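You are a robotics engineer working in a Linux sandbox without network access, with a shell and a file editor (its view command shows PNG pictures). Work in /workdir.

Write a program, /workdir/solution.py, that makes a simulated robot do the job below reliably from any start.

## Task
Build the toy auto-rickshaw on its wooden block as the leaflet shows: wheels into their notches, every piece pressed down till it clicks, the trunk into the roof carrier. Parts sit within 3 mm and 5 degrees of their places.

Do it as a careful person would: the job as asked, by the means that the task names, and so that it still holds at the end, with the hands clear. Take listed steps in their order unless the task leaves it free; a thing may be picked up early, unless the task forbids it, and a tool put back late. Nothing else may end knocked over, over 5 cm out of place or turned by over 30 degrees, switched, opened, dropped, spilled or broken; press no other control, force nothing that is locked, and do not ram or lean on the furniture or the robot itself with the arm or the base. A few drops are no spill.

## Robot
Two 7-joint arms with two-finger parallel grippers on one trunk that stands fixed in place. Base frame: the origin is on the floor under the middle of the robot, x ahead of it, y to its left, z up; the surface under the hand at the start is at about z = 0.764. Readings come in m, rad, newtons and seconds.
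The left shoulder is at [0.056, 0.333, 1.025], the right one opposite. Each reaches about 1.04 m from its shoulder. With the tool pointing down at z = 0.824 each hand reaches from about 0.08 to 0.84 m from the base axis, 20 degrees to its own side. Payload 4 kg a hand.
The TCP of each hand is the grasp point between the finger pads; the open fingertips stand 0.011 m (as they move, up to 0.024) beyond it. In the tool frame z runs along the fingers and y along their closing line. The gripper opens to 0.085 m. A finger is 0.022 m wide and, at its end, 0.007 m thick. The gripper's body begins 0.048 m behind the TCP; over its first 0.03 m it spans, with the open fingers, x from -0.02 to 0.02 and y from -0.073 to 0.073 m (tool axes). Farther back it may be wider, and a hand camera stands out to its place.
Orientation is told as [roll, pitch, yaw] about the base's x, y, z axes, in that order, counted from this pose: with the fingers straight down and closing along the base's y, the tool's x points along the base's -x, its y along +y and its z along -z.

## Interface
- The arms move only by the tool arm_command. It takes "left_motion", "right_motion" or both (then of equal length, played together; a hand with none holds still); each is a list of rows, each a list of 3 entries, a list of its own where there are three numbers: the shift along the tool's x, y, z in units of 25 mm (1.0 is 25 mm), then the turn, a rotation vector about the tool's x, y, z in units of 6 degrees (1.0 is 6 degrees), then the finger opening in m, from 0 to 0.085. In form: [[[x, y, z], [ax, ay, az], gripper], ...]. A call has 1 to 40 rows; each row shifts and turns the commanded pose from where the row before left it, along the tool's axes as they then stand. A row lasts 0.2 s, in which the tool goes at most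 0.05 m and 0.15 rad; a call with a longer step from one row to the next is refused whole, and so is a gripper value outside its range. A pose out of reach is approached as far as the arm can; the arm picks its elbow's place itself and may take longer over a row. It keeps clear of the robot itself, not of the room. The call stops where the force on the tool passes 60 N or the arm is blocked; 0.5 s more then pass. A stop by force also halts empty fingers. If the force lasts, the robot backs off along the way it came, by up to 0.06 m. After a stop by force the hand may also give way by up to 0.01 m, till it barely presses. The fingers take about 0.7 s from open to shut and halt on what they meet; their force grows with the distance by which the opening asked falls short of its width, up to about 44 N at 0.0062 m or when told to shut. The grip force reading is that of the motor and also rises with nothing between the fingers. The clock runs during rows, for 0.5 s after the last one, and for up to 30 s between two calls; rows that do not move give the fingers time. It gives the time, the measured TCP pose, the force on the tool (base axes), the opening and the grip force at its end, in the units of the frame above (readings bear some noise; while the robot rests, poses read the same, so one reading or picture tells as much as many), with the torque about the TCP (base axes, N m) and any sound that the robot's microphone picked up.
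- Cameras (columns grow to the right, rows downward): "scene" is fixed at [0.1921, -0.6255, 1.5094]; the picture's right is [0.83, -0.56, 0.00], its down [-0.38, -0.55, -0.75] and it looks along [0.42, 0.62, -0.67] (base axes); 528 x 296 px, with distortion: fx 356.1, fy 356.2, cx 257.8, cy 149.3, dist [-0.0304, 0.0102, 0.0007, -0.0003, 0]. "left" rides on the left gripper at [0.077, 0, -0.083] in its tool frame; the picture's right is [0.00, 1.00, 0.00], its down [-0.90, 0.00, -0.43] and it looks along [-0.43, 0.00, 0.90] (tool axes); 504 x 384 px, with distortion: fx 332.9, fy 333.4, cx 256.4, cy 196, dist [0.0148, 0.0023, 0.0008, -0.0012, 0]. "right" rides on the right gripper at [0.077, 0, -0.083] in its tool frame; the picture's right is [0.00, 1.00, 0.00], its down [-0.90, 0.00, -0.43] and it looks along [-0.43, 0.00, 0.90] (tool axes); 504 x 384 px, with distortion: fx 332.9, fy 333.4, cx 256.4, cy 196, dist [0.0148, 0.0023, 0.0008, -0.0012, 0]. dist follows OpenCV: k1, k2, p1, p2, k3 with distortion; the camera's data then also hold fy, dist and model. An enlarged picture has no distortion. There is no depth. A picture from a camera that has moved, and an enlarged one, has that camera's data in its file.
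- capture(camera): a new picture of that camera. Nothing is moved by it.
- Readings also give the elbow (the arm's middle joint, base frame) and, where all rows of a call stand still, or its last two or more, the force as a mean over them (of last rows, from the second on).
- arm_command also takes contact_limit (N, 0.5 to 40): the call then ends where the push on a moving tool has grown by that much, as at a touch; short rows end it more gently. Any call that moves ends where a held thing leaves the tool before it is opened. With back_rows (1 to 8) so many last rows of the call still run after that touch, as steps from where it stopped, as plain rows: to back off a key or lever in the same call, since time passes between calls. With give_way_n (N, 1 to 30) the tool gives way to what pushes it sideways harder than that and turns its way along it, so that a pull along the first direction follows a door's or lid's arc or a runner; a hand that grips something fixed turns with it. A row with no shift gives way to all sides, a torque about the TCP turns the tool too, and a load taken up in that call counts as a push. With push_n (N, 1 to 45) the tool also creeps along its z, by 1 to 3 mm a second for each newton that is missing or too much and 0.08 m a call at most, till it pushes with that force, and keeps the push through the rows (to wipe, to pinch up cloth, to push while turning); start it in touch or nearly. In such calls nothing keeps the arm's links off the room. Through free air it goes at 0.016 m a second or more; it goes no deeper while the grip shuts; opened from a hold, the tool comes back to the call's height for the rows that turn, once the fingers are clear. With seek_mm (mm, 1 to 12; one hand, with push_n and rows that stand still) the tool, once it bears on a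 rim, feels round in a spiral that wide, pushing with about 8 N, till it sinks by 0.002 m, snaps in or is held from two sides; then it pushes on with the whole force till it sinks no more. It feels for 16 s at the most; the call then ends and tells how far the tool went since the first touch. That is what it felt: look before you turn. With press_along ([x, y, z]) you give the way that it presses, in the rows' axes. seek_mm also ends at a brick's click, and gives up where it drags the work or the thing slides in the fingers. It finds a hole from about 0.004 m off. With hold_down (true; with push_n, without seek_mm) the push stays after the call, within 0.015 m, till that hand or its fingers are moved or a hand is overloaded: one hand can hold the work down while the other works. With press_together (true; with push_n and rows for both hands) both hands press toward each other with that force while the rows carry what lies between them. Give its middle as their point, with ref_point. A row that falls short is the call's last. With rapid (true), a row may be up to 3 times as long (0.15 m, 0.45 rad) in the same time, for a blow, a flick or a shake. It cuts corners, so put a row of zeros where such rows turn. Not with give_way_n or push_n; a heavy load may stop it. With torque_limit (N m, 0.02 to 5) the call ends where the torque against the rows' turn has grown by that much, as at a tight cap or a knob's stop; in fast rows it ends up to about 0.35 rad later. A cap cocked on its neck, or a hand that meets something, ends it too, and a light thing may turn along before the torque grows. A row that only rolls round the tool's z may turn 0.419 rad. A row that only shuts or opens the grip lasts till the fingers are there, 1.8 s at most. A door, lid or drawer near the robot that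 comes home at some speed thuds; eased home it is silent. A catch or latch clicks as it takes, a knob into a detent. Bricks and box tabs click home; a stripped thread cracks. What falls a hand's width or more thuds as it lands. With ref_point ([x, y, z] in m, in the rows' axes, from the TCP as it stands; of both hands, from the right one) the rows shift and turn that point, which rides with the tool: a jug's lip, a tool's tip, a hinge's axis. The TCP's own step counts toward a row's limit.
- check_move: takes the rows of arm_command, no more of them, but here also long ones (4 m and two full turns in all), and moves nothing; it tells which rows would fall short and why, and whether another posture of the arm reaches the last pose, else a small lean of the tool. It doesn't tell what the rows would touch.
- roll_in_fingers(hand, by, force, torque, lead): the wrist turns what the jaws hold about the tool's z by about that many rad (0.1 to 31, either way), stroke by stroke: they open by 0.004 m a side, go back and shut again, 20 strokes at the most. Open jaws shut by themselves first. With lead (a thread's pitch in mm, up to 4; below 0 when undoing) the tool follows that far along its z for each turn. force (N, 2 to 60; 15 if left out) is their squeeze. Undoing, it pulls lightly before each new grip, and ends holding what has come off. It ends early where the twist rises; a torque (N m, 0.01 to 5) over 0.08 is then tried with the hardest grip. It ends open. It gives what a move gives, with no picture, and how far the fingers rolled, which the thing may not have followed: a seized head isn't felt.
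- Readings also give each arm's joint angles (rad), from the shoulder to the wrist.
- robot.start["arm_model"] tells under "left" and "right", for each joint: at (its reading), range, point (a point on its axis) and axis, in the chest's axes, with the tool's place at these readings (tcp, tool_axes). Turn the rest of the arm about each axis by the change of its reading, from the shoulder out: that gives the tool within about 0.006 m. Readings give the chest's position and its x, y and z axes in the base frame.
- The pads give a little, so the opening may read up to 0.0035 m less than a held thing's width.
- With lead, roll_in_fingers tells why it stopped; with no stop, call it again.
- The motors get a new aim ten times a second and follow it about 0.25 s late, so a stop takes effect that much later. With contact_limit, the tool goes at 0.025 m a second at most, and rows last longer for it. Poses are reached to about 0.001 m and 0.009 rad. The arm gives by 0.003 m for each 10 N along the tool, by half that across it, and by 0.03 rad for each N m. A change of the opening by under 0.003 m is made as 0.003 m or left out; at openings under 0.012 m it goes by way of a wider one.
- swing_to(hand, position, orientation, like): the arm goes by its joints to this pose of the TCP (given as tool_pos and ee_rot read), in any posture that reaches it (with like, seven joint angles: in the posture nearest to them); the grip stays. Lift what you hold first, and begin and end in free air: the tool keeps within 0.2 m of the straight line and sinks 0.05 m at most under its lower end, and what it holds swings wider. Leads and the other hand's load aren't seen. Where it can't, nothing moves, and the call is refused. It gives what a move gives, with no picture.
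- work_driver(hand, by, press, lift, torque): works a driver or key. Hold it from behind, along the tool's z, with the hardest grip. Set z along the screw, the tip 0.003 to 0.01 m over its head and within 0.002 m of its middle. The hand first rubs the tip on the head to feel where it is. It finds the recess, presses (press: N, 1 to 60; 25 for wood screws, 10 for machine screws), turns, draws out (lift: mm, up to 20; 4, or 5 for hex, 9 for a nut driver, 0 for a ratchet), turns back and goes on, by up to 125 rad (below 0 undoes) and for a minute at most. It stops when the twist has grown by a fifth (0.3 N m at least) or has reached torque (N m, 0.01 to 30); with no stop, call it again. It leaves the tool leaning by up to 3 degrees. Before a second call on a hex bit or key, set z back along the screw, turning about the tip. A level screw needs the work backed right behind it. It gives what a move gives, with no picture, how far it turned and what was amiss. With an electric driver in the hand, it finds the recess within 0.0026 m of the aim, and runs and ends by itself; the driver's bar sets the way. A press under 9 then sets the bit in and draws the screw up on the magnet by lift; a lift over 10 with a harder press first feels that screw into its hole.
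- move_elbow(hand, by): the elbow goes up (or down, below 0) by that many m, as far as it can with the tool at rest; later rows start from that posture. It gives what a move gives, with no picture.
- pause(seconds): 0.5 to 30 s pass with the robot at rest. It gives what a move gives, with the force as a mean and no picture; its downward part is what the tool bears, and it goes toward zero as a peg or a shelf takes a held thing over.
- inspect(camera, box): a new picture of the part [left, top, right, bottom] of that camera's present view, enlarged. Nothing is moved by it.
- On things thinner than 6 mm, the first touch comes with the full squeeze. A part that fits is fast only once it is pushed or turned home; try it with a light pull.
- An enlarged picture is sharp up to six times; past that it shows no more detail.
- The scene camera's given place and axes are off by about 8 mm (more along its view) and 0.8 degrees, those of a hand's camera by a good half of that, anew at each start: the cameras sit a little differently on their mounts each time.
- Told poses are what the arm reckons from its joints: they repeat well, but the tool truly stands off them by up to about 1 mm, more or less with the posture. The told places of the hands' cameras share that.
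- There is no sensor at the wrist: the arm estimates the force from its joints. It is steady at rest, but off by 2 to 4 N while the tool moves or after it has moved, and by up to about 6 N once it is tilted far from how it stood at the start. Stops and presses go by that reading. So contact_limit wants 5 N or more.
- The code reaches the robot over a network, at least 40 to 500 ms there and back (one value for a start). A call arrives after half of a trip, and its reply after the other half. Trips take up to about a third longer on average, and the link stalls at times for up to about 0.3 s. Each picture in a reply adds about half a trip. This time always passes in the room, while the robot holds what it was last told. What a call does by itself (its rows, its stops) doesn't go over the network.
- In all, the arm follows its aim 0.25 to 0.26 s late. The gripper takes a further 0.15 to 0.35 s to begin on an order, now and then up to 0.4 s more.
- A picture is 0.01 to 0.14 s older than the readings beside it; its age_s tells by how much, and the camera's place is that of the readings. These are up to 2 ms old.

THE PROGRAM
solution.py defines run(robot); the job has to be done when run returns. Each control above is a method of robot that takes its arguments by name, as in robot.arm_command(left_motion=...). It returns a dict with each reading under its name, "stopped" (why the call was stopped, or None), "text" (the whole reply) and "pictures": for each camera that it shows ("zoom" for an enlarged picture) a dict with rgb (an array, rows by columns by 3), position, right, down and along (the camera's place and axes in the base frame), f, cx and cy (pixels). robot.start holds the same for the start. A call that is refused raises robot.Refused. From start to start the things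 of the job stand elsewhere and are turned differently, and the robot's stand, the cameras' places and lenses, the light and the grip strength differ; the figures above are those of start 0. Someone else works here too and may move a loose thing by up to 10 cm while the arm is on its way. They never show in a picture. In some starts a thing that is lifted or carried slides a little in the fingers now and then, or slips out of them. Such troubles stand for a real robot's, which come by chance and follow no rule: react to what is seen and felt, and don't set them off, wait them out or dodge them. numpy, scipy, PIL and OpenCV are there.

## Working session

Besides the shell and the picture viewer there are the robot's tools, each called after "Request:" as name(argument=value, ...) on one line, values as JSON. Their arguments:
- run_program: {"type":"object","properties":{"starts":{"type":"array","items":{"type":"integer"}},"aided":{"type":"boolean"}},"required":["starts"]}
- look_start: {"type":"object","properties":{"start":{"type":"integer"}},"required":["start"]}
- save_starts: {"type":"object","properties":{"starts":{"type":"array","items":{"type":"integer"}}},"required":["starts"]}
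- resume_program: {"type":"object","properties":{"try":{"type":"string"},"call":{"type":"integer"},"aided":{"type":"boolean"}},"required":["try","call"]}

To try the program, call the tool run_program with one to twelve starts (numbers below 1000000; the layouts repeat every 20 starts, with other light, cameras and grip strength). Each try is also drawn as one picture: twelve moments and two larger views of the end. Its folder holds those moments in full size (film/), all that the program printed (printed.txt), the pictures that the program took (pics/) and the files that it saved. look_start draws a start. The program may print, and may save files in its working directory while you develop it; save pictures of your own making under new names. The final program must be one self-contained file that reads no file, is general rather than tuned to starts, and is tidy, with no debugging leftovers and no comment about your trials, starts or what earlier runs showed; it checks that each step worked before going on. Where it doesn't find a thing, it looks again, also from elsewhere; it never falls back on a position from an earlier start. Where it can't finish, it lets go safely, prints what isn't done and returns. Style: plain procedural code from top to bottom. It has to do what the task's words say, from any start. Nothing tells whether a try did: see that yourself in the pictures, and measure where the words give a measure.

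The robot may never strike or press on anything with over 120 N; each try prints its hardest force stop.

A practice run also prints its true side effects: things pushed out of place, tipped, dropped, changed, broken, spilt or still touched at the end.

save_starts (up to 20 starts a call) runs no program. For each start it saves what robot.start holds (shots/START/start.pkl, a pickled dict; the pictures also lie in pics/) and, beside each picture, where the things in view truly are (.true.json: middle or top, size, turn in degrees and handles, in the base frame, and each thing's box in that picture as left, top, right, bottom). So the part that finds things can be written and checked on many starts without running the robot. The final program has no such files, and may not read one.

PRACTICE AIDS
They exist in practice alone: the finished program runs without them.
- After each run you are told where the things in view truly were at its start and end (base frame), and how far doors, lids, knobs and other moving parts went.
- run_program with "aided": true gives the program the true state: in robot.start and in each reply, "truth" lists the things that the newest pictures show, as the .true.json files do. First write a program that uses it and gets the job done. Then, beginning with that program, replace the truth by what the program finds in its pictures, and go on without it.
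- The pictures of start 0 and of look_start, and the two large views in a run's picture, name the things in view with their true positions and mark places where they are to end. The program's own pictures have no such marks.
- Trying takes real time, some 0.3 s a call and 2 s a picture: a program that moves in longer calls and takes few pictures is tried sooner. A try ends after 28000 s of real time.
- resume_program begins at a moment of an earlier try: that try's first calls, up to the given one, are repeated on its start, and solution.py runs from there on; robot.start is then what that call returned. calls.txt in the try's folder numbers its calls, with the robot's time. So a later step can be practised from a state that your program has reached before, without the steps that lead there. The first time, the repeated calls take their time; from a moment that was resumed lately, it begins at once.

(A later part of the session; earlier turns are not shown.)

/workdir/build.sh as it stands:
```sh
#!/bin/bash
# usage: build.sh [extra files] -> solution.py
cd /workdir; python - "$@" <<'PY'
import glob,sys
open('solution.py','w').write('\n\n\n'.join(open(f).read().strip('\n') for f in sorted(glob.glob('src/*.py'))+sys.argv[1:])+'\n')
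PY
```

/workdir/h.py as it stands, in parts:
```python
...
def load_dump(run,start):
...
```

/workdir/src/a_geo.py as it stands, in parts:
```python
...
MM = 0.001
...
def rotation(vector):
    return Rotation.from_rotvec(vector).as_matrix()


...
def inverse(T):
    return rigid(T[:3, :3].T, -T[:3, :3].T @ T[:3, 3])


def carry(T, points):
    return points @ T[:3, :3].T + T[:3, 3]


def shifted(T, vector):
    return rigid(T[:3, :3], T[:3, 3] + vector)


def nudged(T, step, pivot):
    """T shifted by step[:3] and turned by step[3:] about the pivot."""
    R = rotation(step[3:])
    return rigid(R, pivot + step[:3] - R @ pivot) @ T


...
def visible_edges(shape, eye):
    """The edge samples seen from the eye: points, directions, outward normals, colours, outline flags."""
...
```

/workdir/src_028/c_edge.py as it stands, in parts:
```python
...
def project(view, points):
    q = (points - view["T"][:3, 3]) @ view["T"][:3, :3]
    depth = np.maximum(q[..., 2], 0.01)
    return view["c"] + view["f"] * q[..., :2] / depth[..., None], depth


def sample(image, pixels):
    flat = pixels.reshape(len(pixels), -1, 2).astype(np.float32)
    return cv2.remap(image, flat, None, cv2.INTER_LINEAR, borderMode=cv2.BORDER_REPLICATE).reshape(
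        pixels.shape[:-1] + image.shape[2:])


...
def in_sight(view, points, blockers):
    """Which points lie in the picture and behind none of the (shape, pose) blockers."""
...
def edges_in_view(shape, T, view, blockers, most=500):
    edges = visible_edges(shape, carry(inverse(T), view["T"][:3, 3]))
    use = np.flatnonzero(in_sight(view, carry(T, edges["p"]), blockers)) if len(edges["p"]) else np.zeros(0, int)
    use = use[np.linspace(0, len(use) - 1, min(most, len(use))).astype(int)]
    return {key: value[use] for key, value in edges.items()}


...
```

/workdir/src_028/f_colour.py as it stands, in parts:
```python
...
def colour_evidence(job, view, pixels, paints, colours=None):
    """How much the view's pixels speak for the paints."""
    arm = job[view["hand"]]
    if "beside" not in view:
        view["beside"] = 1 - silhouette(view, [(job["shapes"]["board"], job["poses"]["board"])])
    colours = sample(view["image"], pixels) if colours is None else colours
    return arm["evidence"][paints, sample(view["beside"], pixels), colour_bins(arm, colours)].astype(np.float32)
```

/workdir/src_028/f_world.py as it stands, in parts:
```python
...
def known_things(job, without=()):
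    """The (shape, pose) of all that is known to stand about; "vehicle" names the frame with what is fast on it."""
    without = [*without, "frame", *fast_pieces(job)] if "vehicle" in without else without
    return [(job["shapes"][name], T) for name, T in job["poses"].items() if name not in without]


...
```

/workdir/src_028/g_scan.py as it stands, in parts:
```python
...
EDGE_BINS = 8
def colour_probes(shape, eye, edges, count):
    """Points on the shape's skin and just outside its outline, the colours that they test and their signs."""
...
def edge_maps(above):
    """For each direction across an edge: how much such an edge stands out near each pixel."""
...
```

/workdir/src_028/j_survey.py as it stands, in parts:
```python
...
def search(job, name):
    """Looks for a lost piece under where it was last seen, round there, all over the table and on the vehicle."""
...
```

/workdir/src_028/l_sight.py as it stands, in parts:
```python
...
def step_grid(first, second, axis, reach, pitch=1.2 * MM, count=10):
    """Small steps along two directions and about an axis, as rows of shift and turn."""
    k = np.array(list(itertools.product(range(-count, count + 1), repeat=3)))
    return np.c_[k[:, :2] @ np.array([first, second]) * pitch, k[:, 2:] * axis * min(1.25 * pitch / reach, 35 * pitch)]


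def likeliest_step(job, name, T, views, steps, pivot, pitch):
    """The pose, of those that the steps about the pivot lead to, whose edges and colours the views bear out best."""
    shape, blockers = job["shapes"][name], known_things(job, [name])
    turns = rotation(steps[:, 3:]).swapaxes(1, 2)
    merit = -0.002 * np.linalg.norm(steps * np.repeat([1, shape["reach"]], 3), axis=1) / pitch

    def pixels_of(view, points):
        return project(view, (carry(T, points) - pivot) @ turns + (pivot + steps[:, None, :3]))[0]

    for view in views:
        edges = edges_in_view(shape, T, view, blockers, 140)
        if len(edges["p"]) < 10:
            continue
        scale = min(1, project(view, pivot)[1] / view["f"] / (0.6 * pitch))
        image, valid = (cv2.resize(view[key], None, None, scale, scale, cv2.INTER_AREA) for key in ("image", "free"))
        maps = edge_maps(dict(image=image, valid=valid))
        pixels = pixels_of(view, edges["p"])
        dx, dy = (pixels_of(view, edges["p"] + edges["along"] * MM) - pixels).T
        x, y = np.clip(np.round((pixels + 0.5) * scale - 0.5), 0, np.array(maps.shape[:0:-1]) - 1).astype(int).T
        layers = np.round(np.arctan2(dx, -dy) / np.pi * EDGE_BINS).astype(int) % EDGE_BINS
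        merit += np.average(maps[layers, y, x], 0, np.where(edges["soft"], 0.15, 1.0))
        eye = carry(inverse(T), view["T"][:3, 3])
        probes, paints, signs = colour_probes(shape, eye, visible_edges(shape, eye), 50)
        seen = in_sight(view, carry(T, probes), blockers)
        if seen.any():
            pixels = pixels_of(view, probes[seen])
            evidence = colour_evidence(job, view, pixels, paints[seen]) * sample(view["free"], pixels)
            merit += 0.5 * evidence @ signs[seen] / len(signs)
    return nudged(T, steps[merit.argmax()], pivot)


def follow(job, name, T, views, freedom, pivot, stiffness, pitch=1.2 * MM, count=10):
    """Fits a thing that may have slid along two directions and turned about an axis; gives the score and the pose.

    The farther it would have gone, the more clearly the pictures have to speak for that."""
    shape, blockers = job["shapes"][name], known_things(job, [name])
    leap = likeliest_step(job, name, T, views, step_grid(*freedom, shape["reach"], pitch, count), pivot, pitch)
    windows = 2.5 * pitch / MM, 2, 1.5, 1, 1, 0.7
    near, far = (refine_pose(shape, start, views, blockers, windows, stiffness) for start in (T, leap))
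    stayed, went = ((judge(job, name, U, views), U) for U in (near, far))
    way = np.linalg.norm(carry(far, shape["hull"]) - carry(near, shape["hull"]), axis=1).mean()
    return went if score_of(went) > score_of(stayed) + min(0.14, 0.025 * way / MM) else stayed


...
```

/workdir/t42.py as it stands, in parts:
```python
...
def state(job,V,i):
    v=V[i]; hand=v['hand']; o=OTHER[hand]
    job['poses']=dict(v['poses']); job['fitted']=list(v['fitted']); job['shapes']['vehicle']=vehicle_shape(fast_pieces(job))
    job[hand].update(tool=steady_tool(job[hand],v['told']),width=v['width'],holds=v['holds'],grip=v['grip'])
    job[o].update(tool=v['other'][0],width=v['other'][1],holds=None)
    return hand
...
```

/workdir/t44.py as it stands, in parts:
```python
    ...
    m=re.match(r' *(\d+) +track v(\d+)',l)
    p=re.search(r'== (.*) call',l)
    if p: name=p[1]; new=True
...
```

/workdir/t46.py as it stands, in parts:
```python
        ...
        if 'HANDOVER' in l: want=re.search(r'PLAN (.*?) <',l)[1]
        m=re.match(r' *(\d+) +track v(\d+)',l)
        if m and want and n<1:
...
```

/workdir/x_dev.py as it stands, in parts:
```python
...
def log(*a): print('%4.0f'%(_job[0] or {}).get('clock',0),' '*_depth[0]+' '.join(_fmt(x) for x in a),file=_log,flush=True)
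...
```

```bash
cd /workdir; export OMP_NUM_THREADS=1; timeout 560 python t44.py 2>&1 | grep -v "^vehicle" | tail -40; grep -h "==" runs/028_start24[0-3]/log.txt | awk '{for(i=1;i<=NF;i++) if($i=="rss") printf "%s ",$(i+1); if($3=="trunk") print ""}'
```

```text
imports 92
harness 96
load                         rss 188 traced 77 peak 114
{'rgb': ((383, 504, 3), dtype('uint8')), 'image': ((383, 504, 3), dtype('float32')), 'free': ((383, 504), dtype('uint8'))}
0.0014156392163744977 4.2117555141448975
leaflet                      rss 189 traced 77 peak 82
outlooks                     rss 189 traced 79 peak 81
 plan rear axle              rss 198 traced 83 peak 102
 plan front wheel            rss 203 traced 85 peak 94
 plan floor                  rss 209 traced 89 peak 113
 find                        rss 217 traced 96 peak 147
 plan mudguard               rss 217 traced 95 peak 102
 plan driver seat            rss 226 traced 99 peak 106
 find                        rss 229 traced 104 peak 155
 plan passenger seat         rss 237 traced 107 peak 141
 plan headlamp               rss 238 traced 109 peak 115
 plan handlebar              rss 243 traced 111 peak 123
 plan rear shell             rss 243 traced 114 peak 149
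 find                        rss 246 traced 119 peak 171
 plan cowl                   rss 267 traced 121 peak 142
 plan windscreen             rss 267 traced 124 peak 140
 plan right door             rss 268 traced 125 peak 133
 plan left door              rss 272 traced 127 peak 135
 plan canopy                 rss 275 traced 128 peak 142
 plan roof carrier           rss 282 traced 133 peak 145
 plan trunk                  rss 289 traced 135 peak 148
252 431 431 441 442 442 442 442 442 467 474 474 482 486 487 487 
249 427 427 427 427 427 451 451 451 463 464 464 464 472 477 477 
244 427 427 434 434 434 450 450 450 462 462 473 475 475 482 485 
256 430 430 439 441 441 454 454 454 468 474 477 477 484 485 485 
```

```bash
cd /workdir && cp src/l_sight.py /tmp/l_sight_old.py && python - <<'E'
p='src/l_sight.py'; s=open(p).read()
a=s.index('def likeliest_step'); b=s.index('def follow')
s=s[:a]+'''def likeliest_step(job, name, T, views, steps, pivot, pitch):
    """The pose, of those that the steps about the pivot lead to, whose edges and colours the views bear out best."""
    shape, blockers = job["shapes"][name], known_things(job, [name])
    turns = rotation(steps[:, 3:]).swapaxes(1, 2)
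    merit = -0.002 * np.linalg.norm(steps * np.repeat([1, shape["reach"]], 3), axis=1) / pitch

    def pixels_of(view, points, batch):
        return project(view, (carry(T, points) - pivot) @ turns[batch] + (pivot + steps[batch, None, :3]))[0]

    for view in views:
        edges = edges_in_view(shape, T, view, blockers, 140)
        if len(edges["p"]) < 10:
            continue
        scale = min(1, project(view, pivot)[1] / view["f"] / (0.6 * pitch))
        image, valid = (cv2.resize(view[key], None, None, scale, scale, cv2.INTER_AREA) for key in ("image", "free"))
        maps = edge_maps(dict(image=image, valid=valid))
        eye = carry(inverse(T), view["T"][:3, 3])
        probes, paints, signs = colour_probes(shape, eye, visible_edges(shape, eye), 50)
        seen = in_sight(view, carry(T, probes), blockers)
        for batch in np.array_split(np.arange(len(steps)), 1 + len(steps) // 1000):
            pixels = pixels_of(view, edges["p"], batch)
            dx, dy = (pixels_of(view, edges["p"] + edges["along"] * MM, batch) - pixels).T
            x, y = np.clip(np.round((pixels + 0.5) * scale - 0.5), 0, np.array(maps.shape[:0:-1]) - 1).astype(int).T
            layers = np.round(np.arctan2(dx, -dy) / np.pi * EDGE_BINS).astype(int) % EDGE_BINS
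            merit[batch] += np.average(maps[layers, y, x], 0, np.where(edges["soft"], 0.15, 1.0))
            if seen.any():
                pixels = pixels_of(view, probes[seen], batch)
                evidence = colour_evidence(job, view, pixels, paints[seen]) * sample(view["free"], pixels)
                merit[batch] += 0.5 * evidence @ signs[seen] / len(signs)
    return nudged(T, steps[merit.argmax()], pivot)


'''+s[b:]
open(p,'w').write(s)
E
cat > t50.py <<'E'
from t42 import *
import h as H, tracemalloc
new=H.likeliest_step
ns=dict(H.__dict__); src=open('/tmp/l_sight_old.py').read(); exec(src[src.index('def likeliest_step'):src.index('def follow')],ns); old=ns['likeliest_step']
job,V=load_dump('028',241); tracemalloc.start()
for l in open('runs/028_start241/log.txt'):
    m=re.match(r' *(\d+) +track v(\d+)',l); p=re.search(r'== (.*) call',l)
    if p: name=p[1]
    if m:
        i=int(m[2]); state(job,V,i); T=job['poses'][name]; sh=job['shapes'][name]
        T=shifted(T,np.array([.005,-.004,0]))
        st=step_grid(*np.eye(3),sh['reach'],3*MM,12); out=[]
        for f in(old,new):
            tracemalloc.reset_peak(); c=tracemalloc.get_traced_memory()[0]; t=time.process_time()
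            r=f(job,name,T,[V[i]],st,carry(T,sh['middle']),3*MM); out.append((r,(tracemalloc.get_traced_memory()[1]-c)//1e6,time.process_time()-t))
        print(name,np.abs(out[0][0]-out[1][0]).max(),out[0][1:],out[1][1:])
E
export OMP_NUM_THREADS=1; python t50.py | cut -c1-110
```

```text
rear axle 0.0 (257.0, 1.046513634) (20.0, 0.6499003149999996)
front wheel 0.0 (260.0, 0.9386683380000003) (20.0, 0.6409720879999998)
floor 0.0 (241.0, 0.9164777070000003) (20.0, 0.628460209)
mudguard 0.0 (260.0, 1.0175669370000016) (20.0, 0.6434666470000003)
driver seat 0.0 (260.0, 1.0027367219999999) (20.0, 0.6521958829999992)
driver seat 0.0 (234.0, 0.8798006120000004) (16.0, 0.5804850140000006)
passenger seat 0.0 (254.0, 0.9555683270000017) (20.0, 0.6248949100000019)
headlamp 0.0 (212.0, 0.5778828950000019) (14.0, 0.36114201999999906)
handlebar 0.0 (260.0, 0.7999872450000005) (20.0, 0.49456024200000215)
rear shell 0.0 (240.0, 0.8189391750000006) (20.0, 0.44471235500000006)
cowl 0.0 (250.0, 0.7876112619999986) (20.0, 0.4584028629999999)
windscreen 0.0 (259.0, 1.114995411999999) (20.0, 0.6683368419999951)
right door 0.0 (255.0, 0.9782136859999966) (20.0, 0.6194676819999998)
left door 0.0 (252.0, 0.8066740090000053) (20.0, 0.494631775000002)
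canopy 0.0 (234.0, 0.7731654959999972) (20.0, 0.45328709999999717)
roof carrier 0.0 (260.0, 0.7640014139999991) (20.0, 0.48745911200000336)
trunk 0.0 (260.0, 0.8769891549999969) (20.0, 0.631973858000002)
```

```bash
cd /workdir; cat pl.sh; ./pl.sh 028_start245 "right door" | cut -c1-190 | head -60; grep -n "def door_model" -A14 src/b_models.py; grep -n "door" src/b_models.py
```

```text
#!/bin/bash
# usage: pl.sh run_start piece [grep -v]  -> log of that piece
a=$(grep "== $2 call" runs/$1/log.txt | awk '{print $1}'); b=$(grep "fit_piece $2 ->" runs/$1/log.txt | awk '{print $1}')
./lg.sh $1 $a ${b:-99999} "fit_piece\|== \|put_aside\|locate.*True\|search.*True${3:+\|$3}" | cut -c1-${W:-135}
 836 PLAN right door <-354.8 130.3 -24.9|-0.1 0 0.6> l w5 come17 go17 tilt 0>0 tip(-0 0 57) 1s
 854 track v190 0.69 (1.3 2.6 0|0.2 0.2 -1.3)
 864 check_grip v193 v194 0.50 (0.4 -0.4 0.2|-0.3 -0.1 0) | l191 0.68(-0.3 1.0 0) r192 0.56(-0.5 -1.5 0)
 873 check_grip v197 v198 0.34 (0.8 0 0.4|0.1 -0.6 0) | l195 0.45(0.2 0.2 0) r196 0.60(-0.7 -1.9 0.2)
 873 check_grip v197 v198 0.35 (0.9 0 0.4|0.1 -0.6 0)
 882 lower {10} at [-1.3 0.1 8.1] F [-1.2 -0.7 3.1] w6.1 
 883 check_grip v201 v202 0.38 (1.3 -0.3 0.6|-0.1 0.3 0.3) | l199 0.43(0 0 0) r200 0.60(-0.5 -1.7 0.2)
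 883 check_grip v201 v202 0.38 (1.3 -0.3 0.6|-0.1 0.3 0.3)
 891 lower {10} at [-0.5 0.4 8.9] F [-3.4 -0.4 12.7] w6.1 
 894 check_grip v205 v206 0.38 (1.0 -0.1 0.1|-0.1 0.6 0) | l203 0.42(-0.1 0.2 0) r204 0.59(-0.6 -2.0 0.2)
 894 check_grip v205 v206 0.38 (1.2 -0.2 0.6|-0.1 0.3 0.1)
 901 lower {10} at [-0.9 1.8 9.9] F [-2.2 0.8 3.4] w6.1 
 903 push_down {} at [-0.9 1.8 9.8] F [-2.8 1.6 7.0] w6.1 
 906 check_grip v209 v210 0.50 (0.9 0.2 -0.1|0.1 -0.4 -0.1) | l207 0.70(0.3 -0.1 0) r208 0.56(-0.7 -1.9 -0.1)
 914 check_grip v213 v214 0.40 (-0.7 0.1 -0.1|0.2 0.4 0.1) | l211 0.49(-0.3 0 0) r212 0.60(-0.5 -1.7 0.1)
 920 lower {10} at [-0.6 -2.1 9.5] F [0.2 0.1 2.3] w6.1 
 921 push_down {} at [-0.5 -2.1 9.3] F [-0.3 0.3 5.7] w6.1 
 923 check_grip v217 v218 0.43 (-0.6 0 -0.1|0 0.6 0) | l215 0.44(0.1 -0.2 0) r216 0.58(-0.5 -1.6 0.1)
 929 lower {10} at [-1.8 1.1 9.7] F [-1.3 0 1.2] w6.1 
 931 push_down {} at [-1.7 1.1 9.6] F [-1.8 -0.1 4.8] w6.1 
 932 check_grip v221 v222 0.39 (0.2 -0.1 0.1|-0.1 0.4 -0.1) | l219 0.45(0.1 0 0) r220 0.59(-0.5 -1.6 0.2)
 932 check_grip v221 v222 0.39 (0.2 -0.1 0.1|-0.1 0.3 -0.1)
 940 lower {10} at [0.9 -0.1 10.1] F [-2.0 0.7 2.2] w6.1 
 941 push_down {} at [1.2 -0.2 10.0] F [-2.4 0.5 5.6] w6.1 
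 945 check_grip v225 v226 0.50 (1.6 0 -0.1|0 -1.1 0.1) | l223 0.69(0.1 0 0) r224 0.56(-0.6 -1.7 0)
 953 check_grip v229 v230 0.39 (0.4 -0.1 -0.2|-0.1 0.3 -0.1) | l227 0.43(-0.1 0.3 0) r228 0.59(-0.7 -2.1 0.2)
 953 check_grip v229 v230 0.39 (0.5 -0.1 0.1|-0.1 0 -0.1)
 961 lower {10} at [-2.4 -0.6 9.2] F [-1.1 -1.6 2.7] w6.1 
 962 push_down {} at [-2.1 -0.3 9.3] F [-1.2 -0.6 5.9] w6.1 
 963 check_grip v233 v234 0.39 (-0.4 -0.2 -0.1|0 0 0) | l231 0.47(-0.7 -0.4 0) r232 0.57(-0.5 -1.7 0)
 963 check_grip v233 v234 0.39 (-0.4 -0.2 -0.1|0 0 0)
 971 lower {10} at [1.4 0.5 9.5] F [-2.2 0.4 3.6] w6.1 
 973 check_grip v237 v238 0.39 (0.4 0.1 0.3|0 0 0) | l235 0.46(0.2 0 0) r236 0.60(-0.6 -1.9 0.2)
 973 check_grip v237 v238 0.39 (0.3 0.1 0.3|0 0.1 0)
 981 lower {10} at [-2.4 3.6 9.7] F [-1.1 0.2 2.6] w6.1 
 984 check_grip v241 v242 0.41 (0.8 0.1 0|0.1 -0.7 0.1) | l239 0.69(0 0 0) r240 0.56(-0.7 -1.9 0.1)
 992 check_grip v245 v246 0.39 (-0.2 -0.1 -0.5|-0.1 0.2 -0.2) | l243 0.46(-0.1 0.1 0) r244 0.58(-0.6 -2.0 0.2)
 992 check_grip v245 v246 0.39 (-0.2 -0.1 -0.4|-0.1 0.2 -0.2)
 998 lower {10} at [-4.0 0.1 12.7] F [-0.9 -0.2 3.3] w6.1 
1000 push_down {} at [-3.8 0.1 12.6] F [-1.8 0 8.2] w6.1 
1001 check_grip v249 v250 0.37 (-0.2 -0.3 0|-0.2 0 0) | l247 0.47(-0.1 -0.1 0) r248 0.58(-0.6 -1.6 0.1)
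1001 check_grip v249 v250 0.37 (-0.2 -0.3 0|-0.2 0 0)
1009 lower {10} at [-2.5 -2.0 12.9] F [-0.3 0.3 1.8] w6.1 
1010 push_down {} at [-2.2 -1.9 12.9] F [-0.7 -0.5 6.5] w6.1 
1012 check_grip v253 v254 0.39 (0.5 0.3 -0.3|0.2 -0.2 0.2) | l251 0.46(0.3 -0.9 0) r252 0.56(-0.6 -2.0 0.1)
1012 check_grip v253 v254 0.39 (0.5 0.3 -0.3|0.2 -0.2 0.2)
1020 lower {10} at [1.8 -2.7 12.6] F [-0.9 2.1 2.5] w6.1 
1021 push_down {} at [1.8 -2.7 12.5] F [-1.6 2.1 6.4] w6.1 
1024 check_grip v257 v258 0.49 (0.2 -0.1 -0.4|0 -0.3 0) | l255 0.70(0.2 -0.3 0) r256 0.56(-0.7 -1.8 -0.1)
1032 check_grip v261 v262 0.35 (-1.0 0.2 -0.1|0 0.1 -0.6) | l259 0.43(-0.3 -0.1 0) r260 0.58(-0.5 -1.4 0.1)
1032 check_grip v261 v262 0.35 (-1.0 0.2 -0.1|0 0.1 -0.6)
1040 lower {10} at [3.3 0.5 11.5] F [-1.2 -1.1 1.9] w6.1 
1041 push_down {} at [3.1 0.3 11.5] F [-1.6 -2.3 5.2] w6.1 
1042 check_grip v265 v266 0.39 (0.2 -0.1 -0.3|0 -0.2 0.4) | l263 0.46(-0.1 0.2 0) r264 0.60(-0.6 -1.9 0.2)
1042 check_grip v265 v266 0.39 (0.2 -0.1 -0.3|0 -0.2 0.5)
1049 lower {10} at [0.8 2.7 12.2] F [-1.8 -1.7 3.0] w6.1 
1050 push_down {} at [0.8 2.7 12.1] F [-2.3 -0.2 6.9] w6.1 
1051 insert right door -> False
1058 lower {6} at [-347.0 -11.4 -13.7] F [-0.2 -0.2 4.0] w6.1 
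1087 study right door v270.. True 0.474 <-359.7 29.2 -22.1|89.9 -0.2 0>
87:def door_model():
88-    return [box(85.7, 5, (0, 80.8), "green"), peg(60, 4, "green"), box(85, 5.8, (20.5, 25.5), "yellow")], []
89-
90-
91-def canopy_model():
92-    visor = [(153.6, 11.8), (168.2, 9.1), (176.9, 0.6), (175.5, -2.1), (153.6, 4.8)]
93-    return [box((-12, 154.6), 114, (0, 11.8), "black", 0.4), prism(visor, 109.6, "black"), peg(10, 36, "black"),
94-            box((107.6, 117.2), 43.7, (8, 32.7), "yellow", 2.6)], mouth((50, 0, 11.8), 24.6, 20.6)
95-
96-
97-def carrier_model():
98-    return [box(68, 54, (0, 3.8), "white"), peg(24, 20, "white"),
99-            *pair(lambda s: box((s * 28, s * 34), 54, (3.8, 13.3), "white")),
100-            *pair(lambda s: box(56, (s * 20, s * 27), (3.8, 13.3), "white"))], []
101-
87:def door_model():
174:    "right door": piece(door_model, (-8, -48, 9.3), (-355, 130, TRAY_TOP), DOOR_PINCHES, HALF_TURN),
175:    "left door": piece(door_model, (-8, 48, 9.3), (-355, 170, TRAY_TOP), DOOR_PINCHES, HALF_TURN),
```

```bash
cd /workdir && ./build.sh x_dev.py && rm -rf src_029 && cp -r src src_029 && python -c "import ast;ast.parse(open('solution.py').read())" && awk 'length>120' src/*.py | wc -l; df -h /workdir | tail -1
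```

```text
0
/dev/vda        252G   11G   71G  13% /
```

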